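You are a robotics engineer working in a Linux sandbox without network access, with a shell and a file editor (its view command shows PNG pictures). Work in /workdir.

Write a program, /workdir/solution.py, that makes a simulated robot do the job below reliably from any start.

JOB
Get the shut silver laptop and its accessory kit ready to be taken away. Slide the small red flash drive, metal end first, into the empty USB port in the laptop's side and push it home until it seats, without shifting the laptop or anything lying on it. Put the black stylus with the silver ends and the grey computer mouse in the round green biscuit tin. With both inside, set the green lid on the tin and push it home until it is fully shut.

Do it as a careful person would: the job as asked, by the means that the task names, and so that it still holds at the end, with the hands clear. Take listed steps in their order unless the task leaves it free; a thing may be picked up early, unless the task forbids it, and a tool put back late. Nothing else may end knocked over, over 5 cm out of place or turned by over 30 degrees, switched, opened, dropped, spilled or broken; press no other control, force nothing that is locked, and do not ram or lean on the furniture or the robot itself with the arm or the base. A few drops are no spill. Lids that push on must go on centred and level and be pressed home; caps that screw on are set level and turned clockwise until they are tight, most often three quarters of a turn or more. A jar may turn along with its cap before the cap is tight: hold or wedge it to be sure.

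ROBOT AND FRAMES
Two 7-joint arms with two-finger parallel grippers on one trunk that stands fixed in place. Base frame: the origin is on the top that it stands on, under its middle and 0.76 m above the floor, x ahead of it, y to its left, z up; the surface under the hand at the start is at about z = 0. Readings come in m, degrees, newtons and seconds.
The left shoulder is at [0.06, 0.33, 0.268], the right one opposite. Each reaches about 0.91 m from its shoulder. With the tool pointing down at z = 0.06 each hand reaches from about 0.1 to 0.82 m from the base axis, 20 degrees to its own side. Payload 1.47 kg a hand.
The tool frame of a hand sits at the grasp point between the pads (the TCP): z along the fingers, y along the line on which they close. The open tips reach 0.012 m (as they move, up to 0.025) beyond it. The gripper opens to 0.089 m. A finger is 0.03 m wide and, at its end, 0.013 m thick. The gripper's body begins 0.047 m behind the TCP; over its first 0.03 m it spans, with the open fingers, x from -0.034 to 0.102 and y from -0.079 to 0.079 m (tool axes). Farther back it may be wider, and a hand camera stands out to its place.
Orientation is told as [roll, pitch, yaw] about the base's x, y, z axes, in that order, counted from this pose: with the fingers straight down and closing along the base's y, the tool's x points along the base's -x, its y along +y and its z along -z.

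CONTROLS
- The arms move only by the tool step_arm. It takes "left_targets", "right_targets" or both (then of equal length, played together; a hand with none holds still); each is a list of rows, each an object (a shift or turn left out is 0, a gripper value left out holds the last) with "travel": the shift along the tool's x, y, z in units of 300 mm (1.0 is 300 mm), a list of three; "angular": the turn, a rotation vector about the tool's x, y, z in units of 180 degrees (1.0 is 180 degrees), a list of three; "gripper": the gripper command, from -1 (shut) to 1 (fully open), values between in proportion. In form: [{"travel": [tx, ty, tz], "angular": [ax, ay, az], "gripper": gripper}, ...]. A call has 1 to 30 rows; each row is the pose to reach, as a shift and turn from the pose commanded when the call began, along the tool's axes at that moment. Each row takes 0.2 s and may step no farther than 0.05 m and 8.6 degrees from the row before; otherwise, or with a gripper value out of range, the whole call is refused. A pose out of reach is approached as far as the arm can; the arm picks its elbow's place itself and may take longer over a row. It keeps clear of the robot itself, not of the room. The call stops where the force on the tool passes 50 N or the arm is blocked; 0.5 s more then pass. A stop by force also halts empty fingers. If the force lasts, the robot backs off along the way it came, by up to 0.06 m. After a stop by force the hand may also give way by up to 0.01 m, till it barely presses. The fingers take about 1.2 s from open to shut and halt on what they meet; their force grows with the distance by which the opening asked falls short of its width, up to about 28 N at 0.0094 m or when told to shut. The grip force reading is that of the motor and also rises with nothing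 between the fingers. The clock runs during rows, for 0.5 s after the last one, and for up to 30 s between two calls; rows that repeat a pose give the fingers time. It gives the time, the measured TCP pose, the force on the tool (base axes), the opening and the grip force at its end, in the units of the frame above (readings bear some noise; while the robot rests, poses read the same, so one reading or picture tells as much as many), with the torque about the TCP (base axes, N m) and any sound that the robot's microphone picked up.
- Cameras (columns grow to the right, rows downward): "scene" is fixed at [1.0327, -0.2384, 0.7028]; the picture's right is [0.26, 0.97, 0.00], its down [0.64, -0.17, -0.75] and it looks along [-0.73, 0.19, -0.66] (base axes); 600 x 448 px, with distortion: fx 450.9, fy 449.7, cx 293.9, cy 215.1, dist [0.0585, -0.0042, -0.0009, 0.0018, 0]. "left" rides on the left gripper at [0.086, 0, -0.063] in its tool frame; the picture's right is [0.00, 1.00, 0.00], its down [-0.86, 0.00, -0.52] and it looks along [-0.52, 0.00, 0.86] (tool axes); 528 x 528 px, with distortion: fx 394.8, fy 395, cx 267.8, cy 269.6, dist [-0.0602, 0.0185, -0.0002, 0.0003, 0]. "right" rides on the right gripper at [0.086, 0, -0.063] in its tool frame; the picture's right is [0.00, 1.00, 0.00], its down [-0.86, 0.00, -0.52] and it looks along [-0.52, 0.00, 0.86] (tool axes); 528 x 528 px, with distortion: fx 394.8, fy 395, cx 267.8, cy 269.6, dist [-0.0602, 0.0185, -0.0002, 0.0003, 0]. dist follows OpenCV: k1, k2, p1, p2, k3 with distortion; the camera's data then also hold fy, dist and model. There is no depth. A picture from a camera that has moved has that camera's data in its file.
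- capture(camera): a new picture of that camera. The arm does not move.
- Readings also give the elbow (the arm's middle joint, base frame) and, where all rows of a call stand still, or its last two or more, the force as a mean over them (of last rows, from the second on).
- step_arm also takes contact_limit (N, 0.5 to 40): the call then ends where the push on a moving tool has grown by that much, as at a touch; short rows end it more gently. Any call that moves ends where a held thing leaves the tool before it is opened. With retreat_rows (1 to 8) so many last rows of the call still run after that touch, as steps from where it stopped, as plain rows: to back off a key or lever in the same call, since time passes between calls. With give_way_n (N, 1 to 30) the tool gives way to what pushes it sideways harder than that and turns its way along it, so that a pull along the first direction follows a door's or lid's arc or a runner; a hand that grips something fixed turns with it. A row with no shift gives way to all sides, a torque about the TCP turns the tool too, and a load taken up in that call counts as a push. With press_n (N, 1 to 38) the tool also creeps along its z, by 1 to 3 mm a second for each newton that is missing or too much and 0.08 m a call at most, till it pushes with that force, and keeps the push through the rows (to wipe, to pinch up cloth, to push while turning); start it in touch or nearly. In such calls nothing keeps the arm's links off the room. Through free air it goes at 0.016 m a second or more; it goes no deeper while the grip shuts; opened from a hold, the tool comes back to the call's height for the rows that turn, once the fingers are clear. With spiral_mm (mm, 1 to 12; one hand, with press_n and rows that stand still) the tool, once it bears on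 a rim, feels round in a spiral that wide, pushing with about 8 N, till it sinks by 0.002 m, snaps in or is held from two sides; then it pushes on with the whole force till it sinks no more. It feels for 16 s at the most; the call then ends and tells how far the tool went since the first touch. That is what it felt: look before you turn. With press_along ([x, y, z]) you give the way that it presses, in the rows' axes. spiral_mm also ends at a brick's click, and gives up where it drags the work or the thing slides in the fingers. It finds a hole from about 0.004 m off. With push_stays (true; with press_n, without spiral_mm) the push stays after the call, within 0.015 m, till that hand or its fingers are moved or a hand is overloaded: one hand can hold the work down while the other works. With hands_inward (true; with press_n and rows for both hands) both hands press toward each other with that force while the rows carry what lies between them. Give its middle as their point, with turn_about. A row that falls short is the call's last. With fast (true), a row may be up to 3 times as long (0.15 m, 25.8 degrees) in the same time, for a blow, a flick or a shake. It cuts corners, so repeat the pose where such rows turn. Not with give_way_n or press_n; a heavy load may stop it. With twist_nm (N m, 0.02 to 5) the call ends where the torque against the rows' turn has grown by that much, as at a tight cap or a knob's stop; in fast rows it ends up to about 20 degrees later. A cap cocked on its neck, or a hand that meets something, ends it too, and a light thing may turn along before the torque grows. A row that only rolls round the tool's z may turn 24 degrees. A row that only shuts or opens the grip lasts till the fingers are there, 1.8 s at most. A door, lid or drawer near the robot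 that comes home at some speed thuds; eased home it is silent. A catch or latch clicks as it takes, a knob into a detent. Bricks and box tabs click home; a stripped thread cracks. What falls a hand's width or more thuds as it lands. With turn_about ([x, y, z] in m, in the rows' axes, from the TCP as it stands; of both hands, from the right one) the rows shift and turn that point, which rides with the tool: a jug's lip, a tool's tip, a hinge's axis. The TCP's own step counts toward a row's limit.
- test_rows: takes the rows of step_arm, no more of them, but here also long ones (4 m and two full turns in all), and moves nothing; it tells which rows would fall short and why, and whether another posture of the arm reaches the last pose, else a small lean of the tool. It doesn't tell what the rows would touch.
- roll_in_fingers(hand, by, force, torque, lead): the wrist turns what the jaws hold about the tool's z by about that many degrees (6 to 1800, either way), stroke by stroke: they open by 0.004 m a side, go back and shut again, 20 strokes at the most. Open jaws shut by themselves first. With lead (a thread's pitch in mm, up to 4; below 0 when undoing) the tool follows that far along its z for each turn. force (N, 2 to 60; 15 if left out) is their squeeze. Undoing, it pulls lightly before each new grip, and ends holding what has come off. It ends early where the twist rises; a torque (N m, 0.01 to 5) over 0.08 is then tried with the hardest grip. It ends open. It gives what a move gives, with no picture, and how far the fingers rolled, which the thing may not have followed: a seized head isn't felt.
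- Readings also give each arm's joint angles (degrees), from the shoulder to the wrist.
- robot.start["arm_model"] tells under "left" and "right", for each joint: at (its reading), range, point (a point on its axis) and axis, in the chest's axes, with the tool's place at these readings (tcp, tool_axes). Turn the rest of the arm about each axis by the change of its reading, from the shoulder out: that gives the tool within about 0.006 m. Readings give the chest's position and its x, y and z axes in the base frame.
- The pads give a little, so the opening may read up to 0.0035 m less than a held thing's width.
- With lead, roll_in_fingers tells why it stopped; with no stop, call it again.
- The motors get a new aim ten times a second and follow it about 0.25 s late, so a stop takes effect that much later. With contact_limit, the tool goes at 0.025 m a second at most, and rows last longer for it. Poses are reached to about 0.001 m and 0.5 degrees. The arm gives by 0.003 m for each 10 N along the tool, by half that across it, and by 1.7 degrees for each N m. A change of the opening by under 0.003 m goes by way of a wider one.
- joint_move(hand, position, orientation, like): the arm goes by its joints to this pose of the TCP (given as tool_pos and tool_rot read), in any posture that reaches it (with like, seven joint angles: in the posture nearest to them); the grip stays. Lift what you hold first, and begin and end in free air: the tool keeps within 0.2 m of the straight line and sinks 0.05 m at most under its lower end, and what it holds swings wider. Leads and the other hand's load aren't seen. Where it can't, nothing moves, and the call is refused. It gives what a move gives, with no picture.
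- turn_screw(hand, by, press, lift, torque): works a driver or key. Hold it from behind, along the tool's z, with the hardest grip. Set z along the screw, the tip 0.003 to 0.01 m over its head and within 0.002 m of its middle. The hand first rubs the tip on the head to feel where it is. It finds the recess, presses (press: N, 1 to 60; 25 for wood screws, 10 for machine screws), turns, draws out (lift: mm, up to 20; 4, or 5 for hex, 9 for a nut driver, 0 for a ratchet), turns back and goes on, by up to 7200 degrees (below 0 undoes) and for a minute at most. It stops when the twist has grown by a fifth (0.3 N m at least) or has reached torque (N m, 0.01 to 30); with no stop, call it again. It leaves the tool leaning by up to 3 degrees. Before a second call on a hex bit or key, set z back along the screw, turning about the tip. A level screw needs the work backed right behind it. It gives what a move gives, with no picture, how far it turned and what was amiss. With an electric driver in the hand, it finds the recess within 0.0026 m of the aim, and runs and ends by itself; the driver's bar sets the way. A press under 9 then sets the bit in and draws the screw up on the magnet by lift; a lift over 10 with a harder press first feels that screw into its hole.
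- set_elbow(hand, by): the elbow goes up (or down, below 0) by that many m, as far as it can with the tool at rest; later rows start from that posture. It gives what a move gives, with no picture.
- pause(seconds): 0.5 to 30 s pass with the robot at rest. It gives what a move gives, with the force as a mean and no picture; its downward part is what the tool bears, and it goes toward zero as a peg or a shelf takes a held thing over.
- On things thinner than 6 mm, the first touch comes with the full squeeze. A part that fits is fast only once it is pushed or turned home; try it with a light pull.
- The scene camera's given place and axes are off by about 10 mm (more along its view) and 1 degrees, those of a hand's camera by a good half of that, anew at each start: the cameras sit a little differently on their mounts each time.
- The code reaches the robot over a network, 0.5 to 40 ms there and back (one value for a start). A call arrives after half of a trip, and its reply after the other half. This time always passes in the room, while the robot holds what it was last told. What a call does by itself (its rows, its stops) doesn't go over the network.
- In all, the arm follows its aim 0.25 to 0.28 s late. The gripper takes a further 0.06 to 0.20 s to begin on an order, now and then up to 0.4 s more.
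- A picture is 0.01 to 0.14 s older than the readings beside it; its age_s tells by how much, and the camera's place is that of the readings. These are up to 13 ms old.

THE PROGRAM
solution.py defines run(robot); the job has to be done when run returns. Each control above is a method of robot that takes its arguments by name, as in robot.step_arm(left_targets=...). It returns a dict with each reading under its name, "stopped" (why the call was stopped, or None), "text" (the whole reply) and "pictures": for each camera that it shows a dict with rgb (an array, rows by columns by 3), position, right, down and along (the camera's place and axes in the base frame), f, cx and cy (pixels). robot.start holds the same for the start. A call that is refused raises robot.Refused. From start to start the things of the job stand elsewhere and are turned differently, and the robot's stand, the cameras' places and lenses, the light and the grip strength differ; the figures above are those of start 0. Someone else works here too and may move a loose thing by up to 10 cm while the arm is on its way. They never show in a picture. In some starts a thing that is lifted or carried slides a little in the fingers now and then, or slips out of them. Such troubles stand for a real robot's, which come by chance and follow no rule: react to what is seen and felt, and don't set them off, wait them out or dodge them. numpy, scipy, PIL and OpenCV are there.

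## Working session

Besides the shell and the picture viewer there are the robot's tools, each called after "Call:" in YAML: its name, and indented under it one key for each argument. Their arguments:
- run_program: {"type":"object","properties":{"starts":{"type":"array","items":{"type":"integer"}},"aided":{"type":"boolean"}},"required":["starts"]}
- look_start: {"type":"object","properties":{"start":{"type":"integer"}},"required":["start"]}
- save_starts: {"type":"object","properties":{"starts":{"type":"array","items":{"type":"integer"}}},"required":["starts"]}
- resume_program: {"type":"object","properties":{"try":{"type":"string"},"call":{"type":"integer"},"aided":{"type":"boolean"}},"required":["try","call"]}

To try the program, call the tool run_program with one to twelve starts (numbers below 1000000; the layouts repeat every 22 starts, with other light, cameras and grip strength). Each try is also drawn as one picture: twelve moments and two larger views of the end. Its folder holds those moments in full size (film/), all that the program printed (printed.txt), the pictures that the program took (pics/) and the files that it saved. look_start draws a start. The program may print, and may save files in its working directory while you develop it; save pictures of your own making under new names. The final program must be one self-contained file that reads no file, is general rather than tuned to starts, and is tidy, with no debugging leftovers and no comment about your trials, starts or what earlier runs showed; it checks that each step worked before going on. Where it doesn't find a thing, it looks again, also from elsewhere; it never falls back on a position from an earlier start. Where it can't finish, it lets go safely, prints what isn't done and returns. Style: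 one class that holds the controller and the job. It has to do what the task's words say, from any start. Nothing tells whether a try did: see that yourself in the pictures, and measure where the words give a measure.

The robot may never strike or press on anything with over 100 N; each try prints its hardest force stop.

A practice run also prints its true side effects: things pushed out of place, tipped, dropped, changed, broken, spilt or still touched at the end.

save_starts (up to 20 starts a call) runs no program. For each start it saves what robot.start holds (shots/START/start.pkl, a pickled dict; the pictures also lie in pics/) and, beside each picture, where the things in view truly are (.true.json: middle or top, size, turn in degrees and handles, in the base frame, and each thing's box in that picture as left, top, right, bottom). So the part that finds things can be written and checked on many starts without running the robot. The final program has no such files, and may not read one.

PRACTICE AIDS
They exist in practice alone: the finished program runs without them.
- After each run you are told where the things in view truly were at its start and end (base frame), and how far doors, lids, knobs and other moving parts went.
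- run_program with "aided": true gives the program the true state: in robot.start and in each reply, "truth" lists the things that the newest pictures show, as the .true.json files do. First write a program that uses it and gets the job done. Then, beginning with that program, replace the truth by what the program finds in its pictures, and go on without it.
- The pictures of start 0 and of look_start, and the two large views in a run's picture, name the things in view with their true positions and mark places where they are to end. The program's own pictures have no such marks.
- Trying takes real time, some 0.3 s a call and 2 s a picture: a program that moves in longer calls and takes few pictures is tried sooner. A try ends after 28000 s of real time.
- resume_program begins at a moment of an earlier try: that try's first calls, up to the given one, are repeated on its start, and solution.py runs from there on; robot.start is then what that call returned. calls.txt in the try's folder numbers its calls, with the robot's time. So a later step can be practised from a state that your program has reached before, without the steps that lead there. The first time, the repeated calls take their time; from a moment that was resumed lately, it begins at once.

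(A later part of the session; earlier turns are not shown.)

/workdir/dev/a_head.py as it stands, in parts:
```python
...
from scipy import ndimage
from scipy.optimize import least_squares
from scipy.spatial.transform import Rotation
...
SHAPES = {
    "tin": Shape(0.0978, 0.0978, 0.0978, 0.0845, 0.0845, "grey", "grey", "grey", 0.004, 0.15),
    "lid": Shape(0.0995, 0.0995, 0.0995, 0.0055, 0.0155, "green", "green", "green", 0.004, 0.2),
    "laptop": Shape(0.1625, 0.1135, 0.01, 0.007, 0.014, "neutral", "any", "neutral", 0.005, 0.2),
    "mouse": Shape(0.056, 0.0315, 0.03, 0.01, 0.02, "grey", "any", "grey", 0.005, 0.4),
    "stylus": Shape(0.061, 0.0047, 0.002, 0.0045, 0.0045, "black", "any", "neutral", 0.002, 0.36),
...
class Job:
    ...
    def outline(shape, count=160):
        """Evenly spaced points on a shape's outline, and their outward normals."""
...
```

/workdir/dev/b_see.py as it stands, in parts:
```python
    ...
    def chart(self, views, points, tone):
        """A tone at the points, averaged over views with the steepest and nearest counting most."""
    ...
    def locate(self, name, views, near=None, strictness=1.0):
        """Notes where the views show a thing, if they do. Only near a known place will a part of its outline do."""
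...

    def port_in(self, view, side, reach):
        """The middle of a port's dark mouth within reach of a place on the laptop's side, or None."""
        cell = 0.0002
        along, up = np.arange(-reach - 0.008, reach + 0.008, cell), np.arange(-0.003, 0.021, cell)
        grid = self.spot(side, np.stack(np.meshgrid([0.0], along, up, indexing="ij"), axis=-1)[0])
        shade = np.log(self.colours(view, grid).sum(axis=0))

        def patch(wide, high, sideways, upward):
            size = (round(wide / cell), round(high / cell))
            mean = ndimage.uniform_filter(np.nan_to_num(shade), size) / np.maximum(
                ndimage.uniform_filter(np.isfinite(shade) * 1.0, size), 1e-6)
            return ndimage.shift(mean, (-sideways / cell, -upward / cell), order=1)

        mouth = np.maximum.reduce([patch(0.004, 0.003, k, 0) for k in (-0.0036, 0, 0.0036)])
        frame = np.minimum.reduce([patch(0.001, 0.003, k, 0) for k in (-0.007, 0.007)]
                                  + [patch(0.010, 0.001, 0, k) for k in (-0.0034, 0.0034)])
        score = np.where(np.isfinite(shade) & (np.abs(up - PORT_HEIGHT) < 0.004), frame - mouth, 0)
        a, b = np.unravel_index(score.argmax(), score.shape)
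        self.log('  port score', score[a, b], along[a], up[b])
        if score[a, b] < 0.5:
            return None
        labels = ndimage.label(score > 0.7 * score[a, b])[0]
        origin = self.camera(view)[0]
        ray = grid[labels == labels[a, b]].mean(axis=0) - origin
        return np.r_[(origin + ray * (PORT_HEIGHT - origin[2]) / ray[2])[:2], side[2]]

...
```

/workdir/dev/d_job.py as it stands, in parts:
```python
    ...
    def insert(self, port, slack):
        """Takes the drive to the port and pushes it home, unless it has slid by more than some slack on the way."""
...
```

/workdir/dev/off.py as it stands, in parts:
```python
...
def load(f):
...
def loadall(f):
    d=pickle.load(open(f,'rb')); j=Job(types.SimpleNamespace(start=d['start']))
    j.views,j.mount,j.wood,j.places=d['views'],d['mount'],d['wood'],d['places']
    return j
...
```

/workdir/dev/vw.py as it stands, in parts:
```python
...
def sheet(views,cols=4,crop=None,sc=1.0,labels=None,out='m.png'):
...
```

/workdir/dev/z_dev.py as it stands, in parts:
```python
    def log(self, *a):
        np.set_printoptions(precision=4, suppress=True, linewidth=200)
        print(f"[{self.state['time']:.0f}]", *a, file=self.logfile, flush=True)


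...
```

```bash
cd /workdir; cat dev/d_job.py dev/z_dev.py dev/x2.py dev/mkx.sh dev/mk.sh dev/final.sh dev/vw.py
```

```text
    # ---------------------------------------------------------------- taking things

    def crowding(self, name, poses, width):
        """For each pose, how much of the hand lies where no view has shown the bare desk behind it."""
        place, hull = self.places[name], self.hull(width, 0.003)
        points = np.array([pose[:3] + hull @ self.axes(pose).T for pose in poses])
        points[..., 2] = np.maximum(points[..., 2], 0.003)
        along, across, height = np.moveaxis((points - [*place[:2], 0]) @ self.flat(place[2]).T, -1, 0)
        free = (height > 0.18) | (self.outside(SHAPES[name], along, across) < 0.004 + 0.3 * height)
        for view in self.views:
            free |= self.tone(view, points, "wood") > 0.9
        return np.sum(~free * np.interp(height, (0.02, 0.06, 0.12), (3.0, 1.0, 0.1)), axis=1)

    def grasp(self, name, style):
        """The pose that takes a thing, at its present place, in a style of (shift, turn, pitch, roll)."""
        hold, place = HOLDS[name], self.places[name]
        shift, turn, pitch, roll = style
        pose = np.array([0, 0, 0, (0 if name == "lid" else place[2]) + turn, pitch, roll], float)
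        sines = np.abs(np.sin(np.radians([pitch, roll])))
        height = hold.height + sines @ [0.015, hold.width / 2 + 0.013]
        inset = 0.01 if name in ("mouse", "lid") else 0.0
        axis = self.axes(pose)[:, 2]
        pose[:3] = self.spot(place, [shift, 0, height]) - axis * self.tip(hold.width) + axis * [1, 1, 0] * inset
        return pose

    def grasps(self, name, bound, failed):
        """Hands and styles for taking a thing to where it is bound, the best first and unlike those that failed."""
        hold = HOLDS[name]
        styles = list(product(hold.shifts, hold.turns, hold.pitches, hold.rolls))
        poses = [self.grasp(name, style) for style in styles]
        hull, options = self.hull(hold.opening), []
        for style, pose, crowding in zip(styles, poses, self.crowding(name, poses, hold.opening)):
            points = pose[:3] + hull @ self.axes(pose).T
            room = np.maximum(*self.tin_gap(points - [*self.places["tin"][:2], 0])).min()
            shift, turn, pitch, roll = style
            cost = (crowding / 12 + 500 * max(0.006 - room, 0) + 40 * self.intrusion(points)
                    + 15 * abs(shift) + abs(self.wrap(turn, 30 if name == "lid" else 180)) / 15
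                    + abs(pitch - hold.pitches[0]) / 40 + abs(roll) / 12
                    + sum(0.3 * (turn == other[1]) * (1 + (style == other)) for other in failed))
            options += [(cost + self.strain(hand, pose) + self.stretch(hand, bound), hand, style) for hand in HANDS]
            self.why = {**getattr(self, 'why', {}), style: (round(cost, 2), round(crowding, 1), round(room, 3), round(self.intrusion(points), 3))}  # DEV
        return [option[1:] for option in sorted(options)]

    def approach(self, name, grasps):
        """Hovers over the first grasp that its hand can go down to, and returns that hand and the grasp's style."""
        for hand, style in grasps[:150]:
            pose = self.grasp(name, style)
            self.park(OTHER[hand])
            self.rise(hand)
            self.grip(hand, HOLDS[name].opening)
            if (self.reaches(hand, [pose], any_posture=True) and self.hover(hand, self.raised(pose, CRUISE))
                    and self.reaches(hand, [self.nearest(hand, pose)])):
                self.log('approach', name, hand, style, self.why[style], np.round(self.state[hand + "_joint angles"]))
                return hand, style
        raise RuntimeError(f"the {name} is out of reach")

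    def stays(self, hand, name, style, slack, strictness):
        """Looks at a thing again; True if its grasp is still within some slack of where it was thought to be."""
        before = self.grasp(name, style)
        if not self.locate(name, [self.look(hand)], self.places[name], strictness):
            return False
        shift = self.grasp(name, style) - before
        self.log(' descend', name, 'shift', shift * [1000, 1000, 1000, 1, 1, 1])
        along, across, _ = self.flat(before[3]) @ shift[:3]
        return np.hypot(along * (0.5 if name == "stylus" else 1), across) < slack and abs(self.wrap(shift[3])) < 12

    def descend(self, hand, name, style, leeway):
        """Goes down to a grasp in two stages, with a look to aim by after the first and a check after the second.

        The lid by then fills the view and is left to be checked by the grip.
        """
        if not (self.move(hand, self.raised(self.grasp(name, style), LOW)) and self.stays(hand, name, style, 0.015, 1.0)
                and self.lower(hand, self.grasp(name, style)) < leeway):
            return False
        place = self.places[name]
        if name != "lid" and not self.stays(hand, name, style, 0.2 * HOLDS[name].opening, 0.7):
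            return False
        self.places[name] = place
        return True

    def holds(self, hand, name):
        return abs(self.width(hand) - HOLDS[name].width) < HOLDS[name].spread

    def take_up(self, hand, name):
        """Takes a gripped thing as the load, and draws it clear of the arms' columns, which widen above the desk."""
        taken = self.pose(hand)
        for column in self.shoulder.values():
            place = self.places[name]
            rim = self.spot(place, self.outline(SHAPES[name])[0])[:, :2]
            lack = COLUMN_RADIUS - np.linalg.norm(rim - column, axis=1).min()
            if lack > 0:
                shift = (place[:2] - column) * lack / np.linalg.norm(place[:2] - column)
                self.log('draw clear', shift)
                self.move(hand, self.raised(taken, taken[2] + 0.008))
                self.move(hand, taken + [*shift, 0.014, 0, 0, 0], contact_limit=5.0)
                self.places[name] = place + [*(self.pose(hand) - taken)[:2], 0]
                taken = self.raised(self.pose(hand), taken[2])
        self.load = Load(hand, name, taken)

    def pick(self, name, bound):
        """Finds a thing and grips it where it lies.

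        Later tries take a new look at what stands round it, and allow for its lying on top of something flat.
        """
        failed = []
        for _ in range(7):
            if failed:
                self.survey()
                self.find("tin")
            self.find(name)
            hand, style = self.approach(name, self.grasps(name, bound, failed))
            if self.descend(hand, name, style, 0.003 + 0.004 * len(failed)):
                self.grip(hand, 0.0)
                self.log(' closed', name, self.width(hand), self.pose(hand))
                if self.holds(hand, name):
                    return self.take_up(hand, name)
                self.grip(hand, HOLDS[name].opening)
            failed.append(style)
            self.rise(hand)
        raise RuntimeError(f"the {name} could not be picked up")

    def let_go(self):
        """Opens the fingers a little, notes where the load is left and lifts the hand clear."""
        (hand, name, taken), self.load = self.load, None
        pose = self.pose(hand)
        self.places[name] = np.r_[pose[:2], self.places[name][2] + pose[3] - taken[3]]
        self.grip(hand, self.width(hand) + 0.012)
        self.rise(hand)

    def set_down(self, here=False):
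        """Sets the load down if it is still held, on the bare desk here or else where it was taken, and lets go."""
        hand, name, taken = self.load
        self.log('set down', name, self.holds(hand, name), self.width(hand))

        def landed():
            desk = self.raised(self.pose(hand), taken[2] - 0.001)
            return not self.holds(hand, name) or self.lower(hand, desk, 2.0) < 0.006

        if not (here and landed()) and self.holds(hand, name):
            self.carry(hand, [taken])
            landed()
        self.let_go()

    # ---------------------------------------------------------------- the flash drive

    def scan_sides(self):
        """Looks along the laptop's sides for an empty port, the side nearer the drive first; None if there is none."""
        laptop = self.places["laptop"]
        sides = [np.r_[self.spot(laptop, [sign * SHAPES["laptop"].length, 0, 0])[:2], laptop[2] + 90 * (1 + sign)]
                 for sign in (1, -1)]
        sides.sort(key=lambda side: np.linalg.norm(side[:2] - self.places["drive"][:2]))
        for side, shift in product(sides, (0.0, -0.06, 0.06)):
            pose = np.r_[self.spot(side, [-0.05, shift, 0.115]), side[2], -20.0, 0]
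            for hand in sorted(HANDS, key=lambda h: self.strain(h, pose)):
                if self.hover(hand, self.raised(pose, CRUISE)) and self.reaches(hand, [self.nearest(hand, pose)]):
                    self.grip(hand, OPEN)
                    self.move(hand, self.raised(pose, CARRY))
                    self.move(hand, pose, contact_limit=3.0)
                    port = self.port_in(self.look(hand), side, SHAPES["laptop"].width - 0.01)
                    self.log('port', port)
                    if port is not None:
                        return port
                    break
        return None

    def find_port(self):
        """The place of the empty port, with a yaw that points into the laptop."""
        for _ in range(3):
            port = self.scan_sides()
            if port is not None:
                return port
            self.find("laptop")
        raise RuntimeError("no empty port was found")

    def insert(self, port, slack):
        """Takes the drive to the port and pushes it home, unless it has slid by more than some slack on the way."""
        hand, name, taken = self.load
        shape = SHAPES[name]
        front = (self.spot(self.places[name], [shape.length, 0, shape.high]) - taken[:3]) @ self.axes(taken) * [1, 0, 1]
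        first = self.drive_in_hand(self.look(hand), front)[0]

        def before(gap, aside=0.0):
            tcp = self.spot(port, [front[0] - PLUG_LENGTH - gap, -aside, taken[2] + PORT_HEIGHT - shape.high / 2])
            return np.r_[tcp, port[2], taken[4], 0]

        def depth():
            return (self.pose(hand) - before(0.0))[:3] @ inward

        wait, inward = before(0.016), self.flat(port[2])[0]
        near = np.linalg.norm(taken[:2] - wait[:2]) < 0.04 and abs(self.wrap(taken[3] - port[2])) < 20
        if not (self.carry(hand, [wait], wait[2] + 0.005 if near else CARRY) is not None
                and self.holds(hand, name) and self.lower(hand, wait) < 0.0025):
            return False
        view = self.look(hand)
        ahead, aside = self.drive_in_hand(view, front)
        self.log('at port: slide', first * 1000, (ahead - first) * 1000, 'aside', aside * 1000, self.pose(hand) - self.nearest(hand, wait))
        if np.nan_to_num(abs(ahead - first), nan=0.0025) > slack:
            return False
        mouth = self.port_in(view, port, 0.005)
        port = port if mouth is None else mouth
        self.move(hand, before(0.0025, np.nan_to_num(aside)), 0.003, contact_limit=3.0)
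        self.snapped = False
        self.press(hand, inward, 7.0, spiral_mm=4.0 if mouth is None else 3.0)
        self.log('depth', depth(), mouth)
        if not self.snapped and depth() > PLUG_LENGTH / 2:
            self.press(hand, inward, 10.0)
        if self.snapped and abs(depth() - PLUG_LENGTH) < 0.005:
            self.places["plugged drive"] = np.r_[self.spot(port, [-shape.length, 0, 0])[:2], port[2]]
            return True
        self.move(hand, np.r_[self.pose(hand)[:3] - inward * max(depth() + 0.016, 0), self.pose(hand)[3:]], 0.004)
        return False

    def plug_in(self):
        for _ in range(2):
            port = self.find_port()
            for slack in (0.001, 0.0015, 0.002, 0.003):
                self.pick("drive", self.spot(port, [-0.033, 0, 0]))
                if self.insert(port, slack):
                    return self.let_go()
                self.set_down(here=True)
            self.find("laptop")
        raise RuntimeError("the drive would not seat in the port")

    # ---------------------------------------------------------------- the tin

    def clash(self, pose, body):
        """The cost of a pose over the tin's foot in room for the other thing: the stylus belongs at the wall."""
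        points = (pose[:3] + body @ self.axes(pose).T) * [1, 1, 0]
        if self.load.name == "stylus":
            return -25 * np.linalg.norm(points, axis=1).min()
        along, across, _ = ((self.packed - points.mean(axis=0)) @ self.flat(pose[3]).T).T
        return 80 * (0.02 - self.outside(SHAPES["mouse"], along, across).min(initial=0.02))

    def berths(self, body, caution):
        """Poses that lay the load on the tin's floor, the best first; caution weighs the room left at the wall."""
        hand, name, taken = self.load
        hull = np.r_[body, self.hull(self.width(hand) + 0.012)]
        margins = np.where(np.arange(len(hull)) < len(body), 0.016, 0.012)
        rolls = (0, 12, -12) if name == "stylus" else {taken[5], 0}
        fits = []
        for pitch, roll in product({taken[4], np.clip(taken[4], 0, 13)}, rolls):
            points = hull @ self.axes([0, 0, 0, 0, pitch, roll]).T
            for along, across in product(np.arange(-0.05, 0.051, 0.005), repeat=2):
                tcp = np.array([along, across, TIN_FLOOR - points[:, 2].min()])
                radial, above = self.tin_gap(tcp + points)
                cramp = caution * (margins - np.maximum(-radial, above)).max(initial=0)
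                fits.append((cramp + abs(pitch - taken[4]) / 25 + abs(roll - taken[5]) / 100, tcp, pitch, roll))
        least = min(fit[0] for fit in fits)
        fits = [fit for fit in fits if fit[0] < least + 0.6]
        options = []
        for yaw in taken[3] + np.arange(0.0, 360.0, 15.0):
            poses = [(cost, np.r_[tcp @ self.flat(yaw), yaw, pitch, roll]) for cost, tcp, pitch, roll in fits]
            cost, goal = min(((cost + self.clash(pose, body), pose) for cost, pose in poses), key=lambda pair: pair[0])
            goal[:2] += self.places["tin"][:2]
            turn = abs(self.twist(hand, goal) - self.twist(hand, taken))
            options.append((cost + self.strain(hand, goal) + turn / 500, goal))
        self.log('berth', name, round(least, 2), min(options, key=lambda option: option[0]))
        return [option[1] for option in sorted(options, key=lambda option: option[0])]

    def lay_in(self):
        """Carries the load to the tin, makes sure where the tin is, and lowers it; True once it is on the floor."""
        hand, name, taken = self.load
        body = (self.spot(self.places[name], self.outline(SHAPES[name], 24)[0]) - taken[:3]) @ self.axes(taken)
        for caution in (130, 400, 1200):
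            tin = self.places["tin"]
            goal = self.carry(hand, self.berths(body, caution))
            if goal is None or not self.holds(hand, name):
                return False
            lookouts = (self.raised(goal, CARRY), np.r_[goal[:2], CRUISE, goal[3], min(goal[4], 0), goal[5]])
            if not any(self.move(hand, pose) and self.locate("tin", [self.look(hand)], tin) for pose in lookouts):
                return False
            if np.linalg.norm(self.places["tin"][:2] - tin[:2]) < 0.004:
                self.move(hand, self.raised(goal, LOW))
                if self.lower(hand, self.raised(goal, goal[2] - 0.001), 2.0) < 0.025:
                    self.log(' lowered', self.pose(hand)[2] - goal[2], self.width(hand))
                    return True
        return False

    def stow(self, name):
        for _ in range(5):
            self.pick(name, self.places["tin"])
            if self.lay_in():
                self.let_go()
            else:
                self.set_down()
            if any(self.in_tin(name, view) for view in self.find("tin")):
                return
            over_tin = np.linalg.norm(self.places[name][:2] - self.places["tin"][:2]) < 0.08
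            if over_tin and not self.locate(name, self.survey()):
                return
        raise RuntimeError(f"the {name} could not be put in the tin")

    def seat_lid(self):
        """Carries the lid to the tin, feels it over the rim and pushes it down by its knob; True once it is down."""
        hand, name, taken = self.load
        middle = ([*self.places[name][:2], 0] - taken[:3]) @ self.axes(taken) * [1, 0, 1]
        goals = [taken + [0, 0, 0, turn, 0, 0] for turn in range(-180, 180, 15)]
        for goal in goals:
            goal[:3] = [*self.places["tin"][:2], LID_RISE] - self.axes(goal) @ middle
        goals.sort(key=lambda goal: self.strain(hand, goal) + abs(goal[3] - taken[3]) / 300)
        goal = self.carry(hand, goals, CARRY + 0.01)
        self.snapped = False
        for spiral in (4.0, 6.0, 8.0, 10.0):
            if goal is None or not self.holds(hand, name):
                return False
            self.move(hand, self.raised(goal, self.pose(hand)[2] + 0.008))
            on_rim = self.lower(hand, self.raised(goal, goal[2] + 0.006)) > 0.003
            self.log('lid lowered', self.pose(hand) - self.nearest(hand, goal), self.snapped)
            self.press(hand, -UP, 14.0, **({"spiral_mm": spiral} if on_rim else {}))
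            self.log('lid pushed', self.pose(hand) - self.nearest(hand, goal), self.snapped)
            if self.snapped:
                return True
            if self.pose(hand)[2] < goal[2] + 0.005:
                goal[:2] = self.pose(hand)[:2]
        return self.pose(hand)[2] < goal[2] + 0.005

    def press_home(self, hand):
        """Presses the lid with the tips of the open fingers, whose height then tells whether it is fully shut."""
        self.grip(hand, HOLDS["lid"].opening)
        pose = self.pose(hand)
        home = self.raised(pose, LID_RISE + LID_TOP - (self.hull(self.width(hand)) @ self.axes(pose)[2]).min())
        if self.lower(hand, home) < 0.005:
            self.log('lid felt', self.pose(hand)[2] - home[2])
            self.press(hand, -UP, 16.0)
        self.log('lid pressed', self.pose(hand)[2] - home[2])
        if self.pose(hand)[2] - home[2] < (0.003 if self.snapped else 0.001):
            return True
        self.move(hand, self.raised(self.pose(hand), self.pose(hand)[2] + 0.003))
        self.grip(hand, 0.0)
        return False

    def shut_tin(self):
        for _ in range(4):
            self.pick("lid", self.places["tin"])
            if self.seat_lid() and self.press_home(self.load.hand):
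                self.places["shut lid"] = self.places["tin"]
                return self.let_go()
            self.set_down()
            self.find("tin")
        raise RuntimeError("the lid would not shut")

    # ---------------------------------------------------------------- the job

    def prepare(self):
        views = self.survey()
        self.calibrate()
        for name in THINGS:
            if not self.locate(name, views):
                self.find(name)

    def review(self):
        """Looks from above at the lid and the drive, which must have stayed where they were put."""
        for name in ("shut lid", "plugged drive"):
            place = self.places[name]
            if not self.inspect(name) or np.linalg.norm(self.places[name][:2] - place[:2]) > 0.01:
                raise RuntimeError(f"the {name} is not seen in its place")
            self.log('review', name, (self.places[name] - place) * [1000, 1000, 1])

    def run(self):
        steps = [("find the things", self.prepare),
                 ("plug in the flash drive", self.plug_in),
                 ("put the stylus in the tin", lambda: self.stow("stylus")),
                 ("put the mouse in the tin", lambda: self.stow("mouse")),
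                 ("shut the tin", self.shut_tin),
                 ("confirm the result", self.review)]
        for number, (_, step) in enumerate(steps):
            try:
                step()
            except (RuntimeError, ValueError, self.robot.Refused) as trouble:
                self.log('TROUBLE', trouble)
                print(f"Stopped because {trouble}. Not done: {', '.join(what for what, _ in steps[number:])}.")
                with suppress(self.robot.Refused):
                    if self.load:
                        self.set_down()
                    for hand in HANDS:
                        self.rise(hand)
                return
        print("The drive is plugged in, and the tin is shut with the stylus and the mouse inside.")

    def log(self, *a):
        np.set_printoptions(precision=4, suppress=True, linewidth=200)
        print(f"[{self.state['time']:.0f}]", *a, file=self.logfile, flush=True)


def run(robot):
    import pickle, traceback
    job = Job(robot)
    job.logfile = open('log.txt', 'w')
    try:
        job.run()
    except Exception:
        traceback.print_exc(file=job.logfile)
        print(traceback.format_exc()[-600:])
    job.logfile.close()
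    pickle.dump(dict(views=[{k: v for k, v in w.items() if k != 'mask'} for w in job.kept], mount=job.mount, wood=job.wood, places=job.places,
                     start={k: v for k, v in robot.start.items() if k != 'pictures'}), open('all.pkl', 'wb'))
def run(robot):
    j = resume(robot, '035_start1060')
    j.places['lid'] = np.array([0.2807, 0.3097, 0.0])
    j.find('tin')
    j.pick('lid', j.places['tin'])
    hand = j.load.hand
    plain = j.lower
    def lower(hand, goal, force=3.0):
        j.lower = plain
        j.grip(hand, 0.03); j.grip(hand, 0.0)
        return plain(hand, goal, force)
    j.lower = lower
    try:
        ok = j.seat_lid() and j.press_home(j.load.hand)
        j.log('ok', ok)
        if not ok:
            j.set_down(); j.find('tin'); j.shut_tin()
        else:
            j.places['shut lid'] = j.places['tin']; j.let_go()
        j.review()
    except RuntimeError as e:
        j.log('TROUBLE', e)
    keep(j)
# mkx.sh experiment.py : solution = class + experiment
cd /workdir/dev; cat a_head.py b_see.py c_move.py d_job.py > ../solution.py
cat >> ../solution.py <<'F'

    def log(self, *a):
        np.set_printoptions(precision=4, suppress=True, linewidth=200)
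        print(f"[{self.state['time']:.0f}]", *a, file=self.logfile, flush=True)


def resume(robot, run):
    import pickle, types
    d = pickle.load(open(f'/workdir/runs/{run}/all.pkl', 'rb'))
    j = Job(types.SimpleNamespace(start=d['start']))
    j.robot, j.state = robot, robot.start
    j.mount, j.wood, j.places = d['mount'], d['wood'], d['places']
    j.logfile = open('log.txt', 'w')
    return j


def keep(j):
    import pickle
    pickle.dump(dict(views=[{k: v for k, v in w.items() if k != 'mask'} for w in j.kept], mount=j.mount, wood=j.wood, places=j.places,
                     start={'arm_model': {h: {'point': [np.r_[j.shoulder[h], 0]]} for h in HANDS}}), open('all.pkl', 'wb'))

F
cat $1 >> ../solution.py; python3 -m py_compile ../solution.py
cd /workdir/dev; cat a_head.py b_see.py c_move.py d_job.py z_dev.py > ../solution.py; python3 -m py_compile ../solution.py
# builds the program without the development lines
cd /workdir/dev
cat a_head.py b_see.py c_move.py d_job.py | grep -v -e '^ *self\.log(' -e '# DEV$' > ../solution.py
printf '\n\ndef run(robot):\n    Job(robot).run()\n' >> ../solution.py
python3 -m py_compile ../solution.py && ! grep -n -e 'log' -e DEV -e 'notes' -e 'why' ../solution.py
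import sys,cv2,numpy as np
from off import *
def sheet(views,cols=4,crop=None,sc=1.0,labels=None,out='m.png'):
    ims=[]
    for k,v in enumerate(views):
        im=v['rgb'][...,::-1].copy() if isinstance(v,dict) else v
        if crop: im=im[crop[1]:crop[3],crop[0]:crop[2]]
        im=cv2.resize(im,None,fx=sc,fy=sc,interpolation=cv2.INTER_AREA if sc<1 else cv2.INTER_CUBIC)
        cv2.putText(im,str(labels[k] if labels else k),(4,16),0,0.5,(0,255,255),1); ims.append(im)
    while len(ims)%cols: ims.append(np.zeros_like(ims[0]))
    cv2.imwrite(out,np.vstack([np.hstack(ims[i:i+cols]) for i in range(0,len(ims),cols)]))
```

```bash
cd /workdir; tail -30 runs/042_start1119/log.txt; sed -n 185,222p runs/042_start1119/calls.txt; cat dev/off.py; ls runs/042_start1119 runs/042_start1119/film
```

```text
[215]  closed stylus 0.0093 [   0.3447   -0.1687    0.0282 -163.9      12.        0.    ]
[215] berth stylus 0.09 (np.float64(-0.6101717067731337), array([   0.2507,    0.0433,    0.0362, -133.9   ,   12.    ,  -12.    ]))
[221]   locate tin True [ 0.2272  0.0608 -0.0002] 0.46/0.77 0.62/0.77
[228]  lowered -0.0015066780232333224 0.0093
[239]   locate tin True [0.2272 0.0611 0.    ] 0.99/1.00 0.99/1.00
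[239] in tin stylus 1.0 [ 0.032 -0.02  44.   ]
[249]   locate mouse True [ 0.1772 -0.1709 41.9525] 0.95/0.88 0.95/0.88
[263] approach mouse left (0, 0, 25, 0) (np.float64(0.32), np.float64(0.0), np.float64(0.021), 0) [ 66.   0.   2. 114.  28.  60. -83.]
[265]   locate mouse True [ 0.1769 -0.1705 42.6133] 0.93/0.87 0.93/0.87
[265]  descend mouse shift [-0.4297  0.5055  0.      0.6608  0.      0.    ]
[273]   locate mouse True [ 0.1752 -0.1738 40.3585] 0.63/0.75 0.63/0.80
[273]  descend mouse shift [-1.5445 -3.4701  0.     -2.2549  0.      0.    ]
[275]  closed mouse 0.063 [ 0.1809 -0.1671  0.0281 42.8    24.8     0.1   ]
[275] berth mouse 0.47 (np.float64(1.4837935339536648), array([ 0.2057,  0.0549,  0.044 , 42.8   , 13.    ,  0.    ]))
[281]   locate tin True [0.2255 0.0612 0.    ] 0.49/0.74 0.62/0.74
[288]  lowered -0.000736802445882187 0.0621
[299]   locate tin True [0.2272 0.0612 0.    ] 0.99/1.00 0.99/1.00
[299] in tin mouse 0.95 [-0.02  -0.006 48.   ]
[304]   locate lid True [ 0.2813  0.3101 -0.0001] 0.82/1.00 0.82/1.00
[313] approach lid left (0, 180, 0, 0) (np.float64(0.0), np.float64(0.0), np.float64(0.091), 0) [  5. -54.   0. 151.   0.  82.   5.]
[316]   locate lid True [ 0.2805  0.3097 -0.    ] 0.82/1.00 0.82/1.00
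[316]  descend lid shift [-0.8026 -0.3985  0.      0.      0.      0.    ]
[324]  closed lid 0.0211 [  0.2809   0.3093   0.0446 180.       0.3      0.4   ]
[327]   stop left [  0.2472   0.0916   0.1764 179.9      0.3      0.4   ] stopped in row 16 (left hand): the held thing left the tool; the commanded pose is now the None
[327] set down lid False 0.0
[338]   locate tin True [ 0.2274  0.0609 -0.0001] 0.79/0.72 0.79/0.72
[342]   locate lid False [ 0.2472  0.0916 -0.1   ]
[345]   locate lid False [ 0.2472  0.0916 -0.1   ]
[397]   locate lid False [ 0.2472  0.0916 -0.1   ] 0.34/0.36
[397] TROUBLE the lid was not found
185 302.2 s joint_move
186 302.2 s test_rows
187 303.2 s step_arm
188 304.2 s pause
189 304.2 s capture
190 305.7 s step_arm
191 309.2 s joint_move
192 310.9 s step_arm
193 310.9 s test_rows
194 313.3 s joint_move
195 313.3 s test_rows
196 314.8 s step_arm
197 315.8 s pause
198 315.8 s capture
199 320.2 s step_arm
200 322.0 s step_arm
201 323.7 s step_arm
202 323.7 s test_rows
203 327.4 s step_arm
204 328.9 s step_arm
205 330.3 s step_arm
206 333.1 s joint_move
207 336.9 s joint_move
208 337.9 s pause
209 337.9 s capture
210 340.5 s joint_move
211 341.5 s pause
212 341.5 s capture
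213 344.0 s joint_move
214 345.0 s pause
215 345.0 s capture
216 347.3 s step_arm
217 350.9 s joint_move
218 353.9 s joint_move
219 354.9 s pause
220 354.9 s capture
221 357.2 s joint_move
222 358.2 s pause
import pickle,glob,sys,re,time,types,numpy as np,cv2
np.set_printoptions(precision=2,suppress=True,linewidth=190)
sys.path.insert(0,'/workdir/dev')
src=''.join(open(f).read() for f in sorted(glob.glob('/workdir/dev/[a-h]_*.py')))
exec(compile(src,'sol','exec'))
Job.log=lambda self,*a: print(*a) if getattr(self,'verbose',0) else None
def load(f):
    d=pickle.load(open(f,'rb')); x,T=pickle.load(open(f.replace('survey','cal'),'rb'))
    j=Job(types.SimpleNamespace(start=d['start'])); j.views=d['views'][2:]
    j.mount=dict(zip(HANDS,x.reshape(2,6)))
    for h in HANDS:
        allp=np.concatenate([v['rgb'][::4,::4].reshape(-1,3) for v in j.views if v['hand']==h]); hsv=cv2.cvtColor(allp[None],cv2.COLOR_RGB2HSV)[0]
        j.wood[h]=np.median(allp[(hsv[:,1]>130)&(hsv[:,0]<25)&(hsv[:,2]>40)],0)+3
    P={}
    for n,k,o in (('tin','biscuit tin',0),('lid','lid',0),('laptop','laptop',0),('mouse','computer mouse',90),('stylus','stylus',0),('drive','flash drive',90)):
        P[n]=np.r_[T[k]['centre'][:2],T[k]['yaw']+o]
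    P['drive'][0]-=0.006
    return j,P
def loadall(f):
    d=pickle.load(open(f,'rb')); j=Job(types.SimpleNamespace(start=d['start']))
    j.views,j.mount,j.wood,j.places=d['views'],d['mount'],d['wood'],d['places']
    return j
def frompics(d,count=None):
    """A job with the views of a try that kept no pickle."""
    import json
    start=pickle.load(open('/workdir/runs/039_start1085/all.pkl','rb'))['start']
    j=Job(types.SimpleNamespace(start=start))
    for f in [f for f in sorted(glob.glob(d+'/pics/*.json')) if not f.split('/')[-1].startswith('000')][:count]:
        v=json.load(open(f)); v={k:(np.array(x) if isinstance(x,list) and k!='dist' else x) for k,x in v.items()}
        v['rgb']=cv2.imread(f[:-4]+'png')[...,::-1].copy(); v['hand']=f[:-5].split('_')[-1]; v['width']=OPEN
        lens=np.column_stack([v[k] for k in ('right','down','along')])
        a=np.arcsin(0.52); tool=lens@np.array([[0,1,0],[-np.cos(a),0,-np.sin(a)],[-np.sin(a),0,np.cos(a)]])
        ang=Rotation.from_matrix(DOWN@tool).as_euler('ZYX',degrees=True)*[-1,1,1]
        v['pose']=np.r_[v['position']-tool@[0.086,0,-0.063],ang]; j.views.append(v)
    return j
runs/042_start1119:
all.pkl
calls.txt
film
film.png
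log.txt
pics
printed.txt
solution.py

runs/042_start1119/film:
00_0s.png
01_22s.png
02_39s.png
03_89s.png
04_109s.png
05_132s.png
06_158s.png
07_189s.png
08_227s.png
09_286s.png
10_338s.png
11_397s.png
```

```bash
cd /workdir/dev; python3 - <<'E'
from vw import *
import pickle
d=pickle.load(open('../runs/042_start1119/all.pkl','rb'))
V=d['views']; print(len(V)); 
for k,v in enumerate(V[-20:]): print(k, v['hand'], np.round(v['pose'],3))
sheet(V[-20:],5,None,0.5)
E
```

```text
54
0 right [  0.27   0.04   0.3  -33.2   23.9    0.1 ]
1 right [  0.3    0.27   0.3  -69.    24.     0.  ]
2 left [   0.28    0.31    0.14 -180.     -0.2    -0.1 ]
3 right [  0.27   0.04   0.3  -33.2   24.1    0.3 ]
4 right [   0.23    0.05    0.3  -114.1    23.9     0.  ]
5 right [  0.29   0.07   0.3  -33.9   23.9    0.1 ]
6 left [  0.4    0.25   0.3  -85.1   10.    -0.1 ]
7 left [   0.33    0.13    0.34 -180.      0.1     0.1 ]
8 left [   0.6     0.12    0.34 -170.2    19.8     0.1 ]
9 left [   0.42    0.26    0.27 -180.     10.     17.7 ]
10 left [  0.42   0.24   0.27  95.    -0.   -15.2 ]
11 left [  0.6    0.42   0.36 170.    20.    -0.1 ]
12 left [   0.38    0.52    0.34 -180.      5.2    -0.1 ]
13 right [ 0.4  -0.25  0.3  85.   10.1   0.  ]
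14 right [  0.33  -0.13   0.34 179.9    0.2    0.1 ]
15 right [  0.6   -0.12   0.34 169.8   20.     0.  ]
16 right [  0.42  -0.26   0.27 179.8   10.   -18.2 ]
17 right [  0.42  -0.24   0.27 -95.    -0.    15.  ]
18 right [   0.6    -0.42    0.36 -170.2    20.      0.1 ]
19 right [   0.38   -0.52    0.34 -180.      5.      0.2 ]
```

View /workdir/dev/m.png

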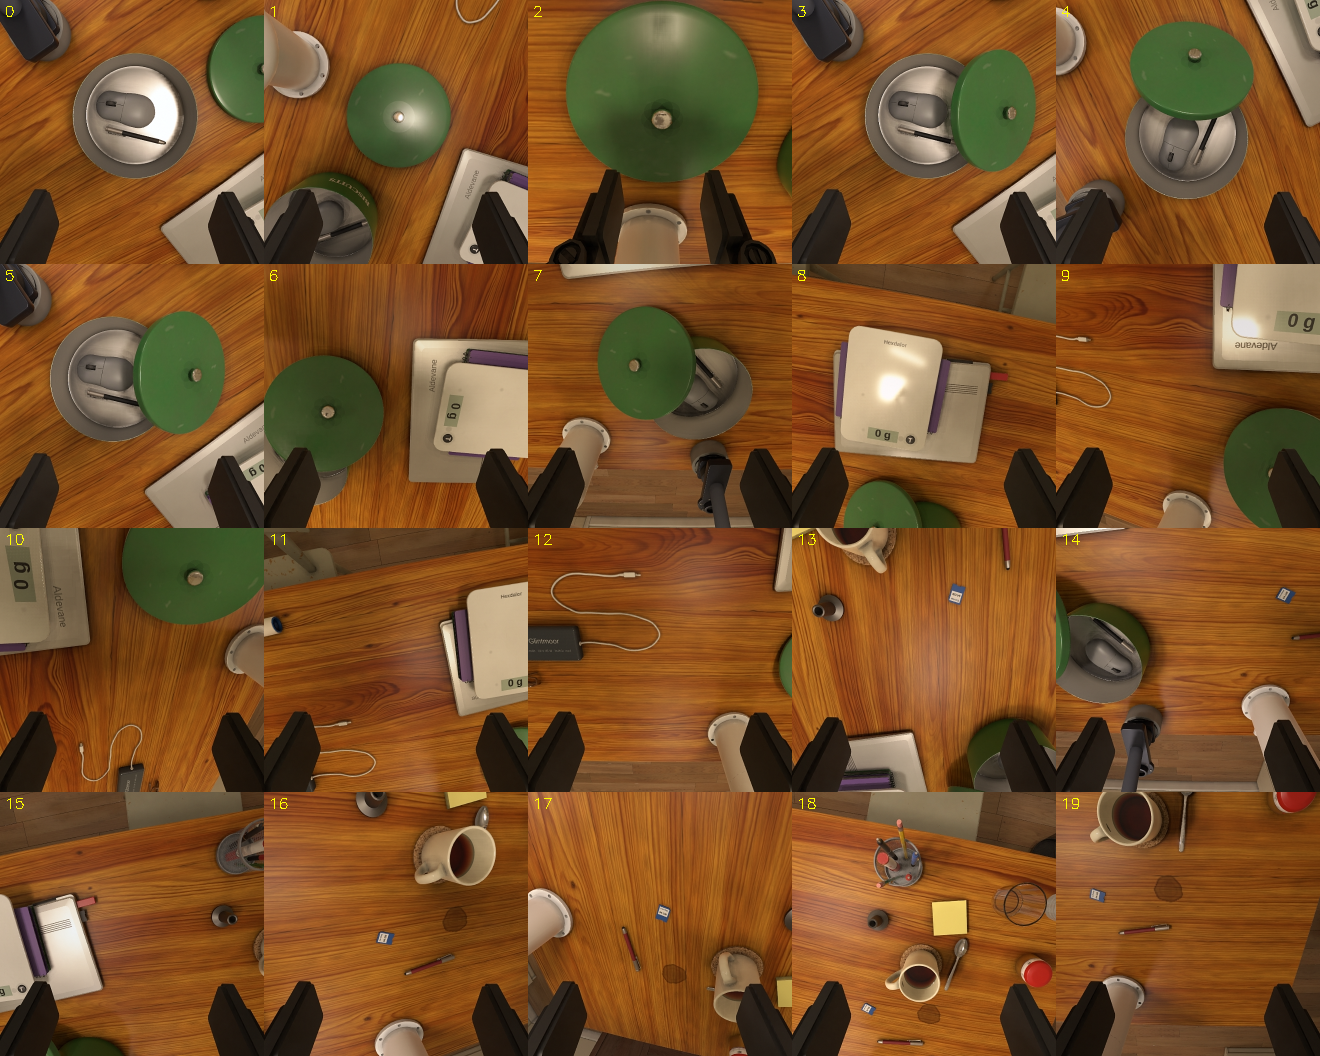

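```bash
cd /workdir/dev; mkdir -p old/v22; cp a_head.py b_see.py c_move.py d_job.py old/v22/; python3 -c "import scipy; print(scipy.__version__)"; nproc
python3 - <<'E'
import re
s=open('a_head.py').read()
s=s.replace("from scipy.optimize import least_squares","from scipy.optimize import differential_evolution, least_squares")
open('a_head.py','w').write(s)
s=open('b_see.py').read()
new='''    def fallen_lid(self, views):
        """Fits the lid, at any height and tilt, to the green in the views: the middle of its foot, and its axes."""
        shape = SHAPES["lid"]
        ring = self.outline(shape, 32)[0]
        rings = np.concatenate([ring * scale for scale in (0.5, 0.9, 0.98, 1.03, 1.08, 1.2)])
        rings[:, 2] = (shape.low + shape.high) / 2

        def axes(trials):
            return Rotation.from_rotvec(np.insert(trials[3:], 2, 0, axis=0).T).as_matrix()

        def misfit(trials):
            points = trials[:3].T[:, None] + np.einsum("sij,nj->sni", axes(trials), rings)
            inner, outer = np.split(np.nan_to_num(self.chart(views, points, "green"), nan=0.3), 2, axis=1)
            return -inner.mean(axis=1) * (1 - outer.mean(axis=1))

        bounds = [(c - 0.25, c + 0.25) for c in self.places["lid"][:2]] + [(-0.01, 0.13), (-0.9, 0.9), (-0.9, 0.9)]
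        fit = differential_evolution(misfit, bounds, popsize=30, maxiter=120, tol=1e-3, seed=0, polish=False,
                                     updating="deferred", vectorized=True)
        self.log('  fallen lid', fit.fun, fit.x, fit.nit)
        if fit.fun > -0.5:
            raise RuntimeError("the fallen lid was not found")
        return fit.x[:3], axes(fit.x)

    def port_in('''
s=s.replace("    def port_in(",new,1)
open('b_see.py','w').write(s)
E
cat > e27.py <<'E'
from off import *
np.set_printoptions(precision=4)
j=loadall('../runs/042_start1119/all.pkl'); j.verbose=1
t=time.time(); f,T=j.fallen_lid(j.views[-14:]); print(time.time()-t, np.degrees(np.arccos(T[2,2])))
t=time.time(); f,T=j.fallen_lid(j.views[-17:]); print(time.time()-t, np.degrees(np.arccos(T[2,2])))
t=time.time(); f,T=j.fallen_lid(j.views[-17:-14]); print(time.time()-t, np.degrees(np.arccos(T[2,2])))
j.places['lid']=np.array([0.25,0.2,0]); f,T=j.fallen_lid(j.views[:14])
E
python3 e27.py; grep -i lid ../runs/042_start1119/printed.txt | head
```

```text
1.16.1
2
  fallen lid -0.9714043746019585 [ 0.2805  0.1632  0.0535 -0.3882  0.3361] 46
17.160367727279663 29.417484675381743
  fallen lid -0.9738981868929203 [ 0.2822  0.1636  0.056  -0.4116  0.3022] 47
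22.56965947151184 29.257811303750863
  fallen lid -0.9961630685645485 [ 0.2821  0.1639  0.0545 -0.4188  0.2883] 58
6.587148427963257 29.13169236189116
  fallen lid -0.9811403462085239 [0.2798 0.3098 0.0002 0.0064 0.0503] 45
Stopped because the lid was not found. Not done: shut the tin, confirm the result.
```

```bash
cd /workdir/dev; sed -i 's/ring = self.outline(shape, 32)\[0\]/ring = self.outline(shape, 24)[0]/; s/popsize=30, maxiter=120/popsize=20, maxiter=120/' b_see.py
cat > e28.py <<'E'
from off import *
np.set_printoptions(precision=4)
rng=np.random.default_rng(int(sys.argv[1]))
for f in sys.argv[2:]:
    j=loadall(f+'/all.pkl'); V=j.views[:14]
    assert j.locate('lid',V); p=j.places['lid'].copy()
    j.places['lid']=p+np.r_[rng.uniform(-0.1,0.1,2),0]
    t=time.time()
    try:
        foot,T=j.fallen_lid(V); print(f[-13:], np.round((foot-[*p[:2],0])*1000,1), round(np.degrees(np.arccos(T[2,2])),1), round(time.time()-t),flush=True)
    except RuntimeError as e: print(f[-13:], e)
E
ls -d ../runs/0{29,30,34,39,42}_* | while read d; do [ -f $d/all.pkl ] && echo $d; done > /tmp/l.txt; wc -l /tmp/l.txt
(OMP_NUM_THREADS=1 python3 e28.py 1 $(sed -n '1~2p' /tmp/l.txt) > /tmp/o1.txt 2>&1 &  OMP_NUM_THREADS=1 python3 e28.py 2 $(sed -n '2~2p' /tmp/l.txt) > /tmp/o2.txt 2>&1; wait); cat /tmp/o1.txt /tmp/o2.txt
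```

```text
59 /tmp/l.txt
029_start1013 [-0.4 -0.3 -0.4] 3.1 13
029_start1015 [-1.6  1.3 -0.2] 2.8 13
029_start1020 [-1.   0.3 -0.5] 3.0 8
029_start1022 [-0.6  0.4  0.4] 2.2 8
029_start1026 [-0.1  0.6  0.4] 1.6 8
029_start1029 [-1.3  0.9 -0.3] 2.9 8
030_start1034 [-1.1 -0.3 -0.4] 3.1 8
030_start1040 [-1.1  1.3 -0.3] 2.9 14
030_start1042 [-1.2  0.3  0.1] 2.7 12
030_start1046 [-1.  -1.  -0.2] 3.2 15
030_start1048 [-0.6  0.2  0.5] 2.7 8
030_start1051 [-1.5  0.8 -0.4] 2.8 9
034_start1057 [ 0.2 -0.2  1.3] 3.0 9
034_start1059 [-0.4  0.7  0.4] 2.3 14
034_start1061 [-0.5  0.5  0.4] 2.9 12
034_start1066 [-0.8  0.6  0.1] 2.7 13
034_start1072 [-0.7  0.1  0.5] 2.1 12
034_start1076 [-1.2  0.5  0.1] 2.4 9
039_start1078 [-1.3 -0.5 -1.2] 3.1 9
039_start1080 [0.  0.4 1. ] 2.0 9
039_start1082 [-0.8  0.1 -0. ] 2.6 8
039_start1084 [-0.1  0.4  0.8] 2.9 10
039_start1086 [-1.7  0.1 -0.7] 2.8 9
039_start1088 [-0.   0.3  2.5] 1.2 8
042_start1111 [-0.5  0.8  0.2] 2.3 8
042_start1113 [-0.9  0.9  0.2] 2.7 9
042_start1115 [-0.5  0.6  0.1] 3.1 10
042_start1117 [-1.3  1.   0.2] 2.5 10
042_start1119 [-1.   0.4 -0.4] 3.0 9
042_start1121 [-0.6  0.6  0.2] 1.9 9
029_start1014 [-0.2  0.3  0.2] 1.7 13
029_start1019 [-0.5  0.6  0.6] 2.4 12
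029_start1021 [-1.1  0.4  0.1] 3.0 8
029_start1024 [-0.5 -1.   0.4] 3.2 11
029_start1027 [-1.   0.8  0. ] 3.0 13
029_start1033 [-1.2  0.6 -0.5] 2.3 9
030_start1036 [-0.8  0.4  0.6] 2.4 9
030_start1041 [-0.4  0.8  0.8] 2.8 8
030_start1043 [-1.6  0.8 -0.4] 2.9 8
030_start1047 [-1.5  1.5 -0.7] 3.2 10
030_start1049 [-1.3  0.6 -0.7] 3.0 7
030_start1053 [-0.4  0.7  0.4] 2.8 8
034_start1058 [-0.7  0.9  0.6] 2.8 12
034_start1060 [-1.   0.5 -0.3] 2.5 11
034_start1064 [-1.2  0.3 -0.8] 2.8 14
034_start1067 [-0.8  1.1  0.2] 2.5 12
034_start1074 [-0.2  0.7  0.9] 2.6 11
034_start1077 [-0.6  0.2  0.6] 2.7 12
039_start1079 [-0.  -0.4  1.5] 2.9 9
039_start1081 [-0.6  0.7  0.1] 2.0 10
039_start1083 [-0.8  0.9 -0.7] 2.4 8
039_start1085 [-0.   0.4  1.2] 2.8 9
039_start1087 [-0.3 -0.3  1.1] 2.9 9
042_start1107 [-0.7  0.7  0.5] 2.6 9
042_start1112 [-0.5 -1.   0.1] 2.8 7
042_start1114 [-0.5  1.1 -0.2] 2.1 9
042_start1116 [-0.9  0.1  0.6] 2.5 11
042_start1118 [-0.8  0.3  0. ] 2.5 9
042_start1120 [-1.4  0.3 -0. ] 2.8 9
```

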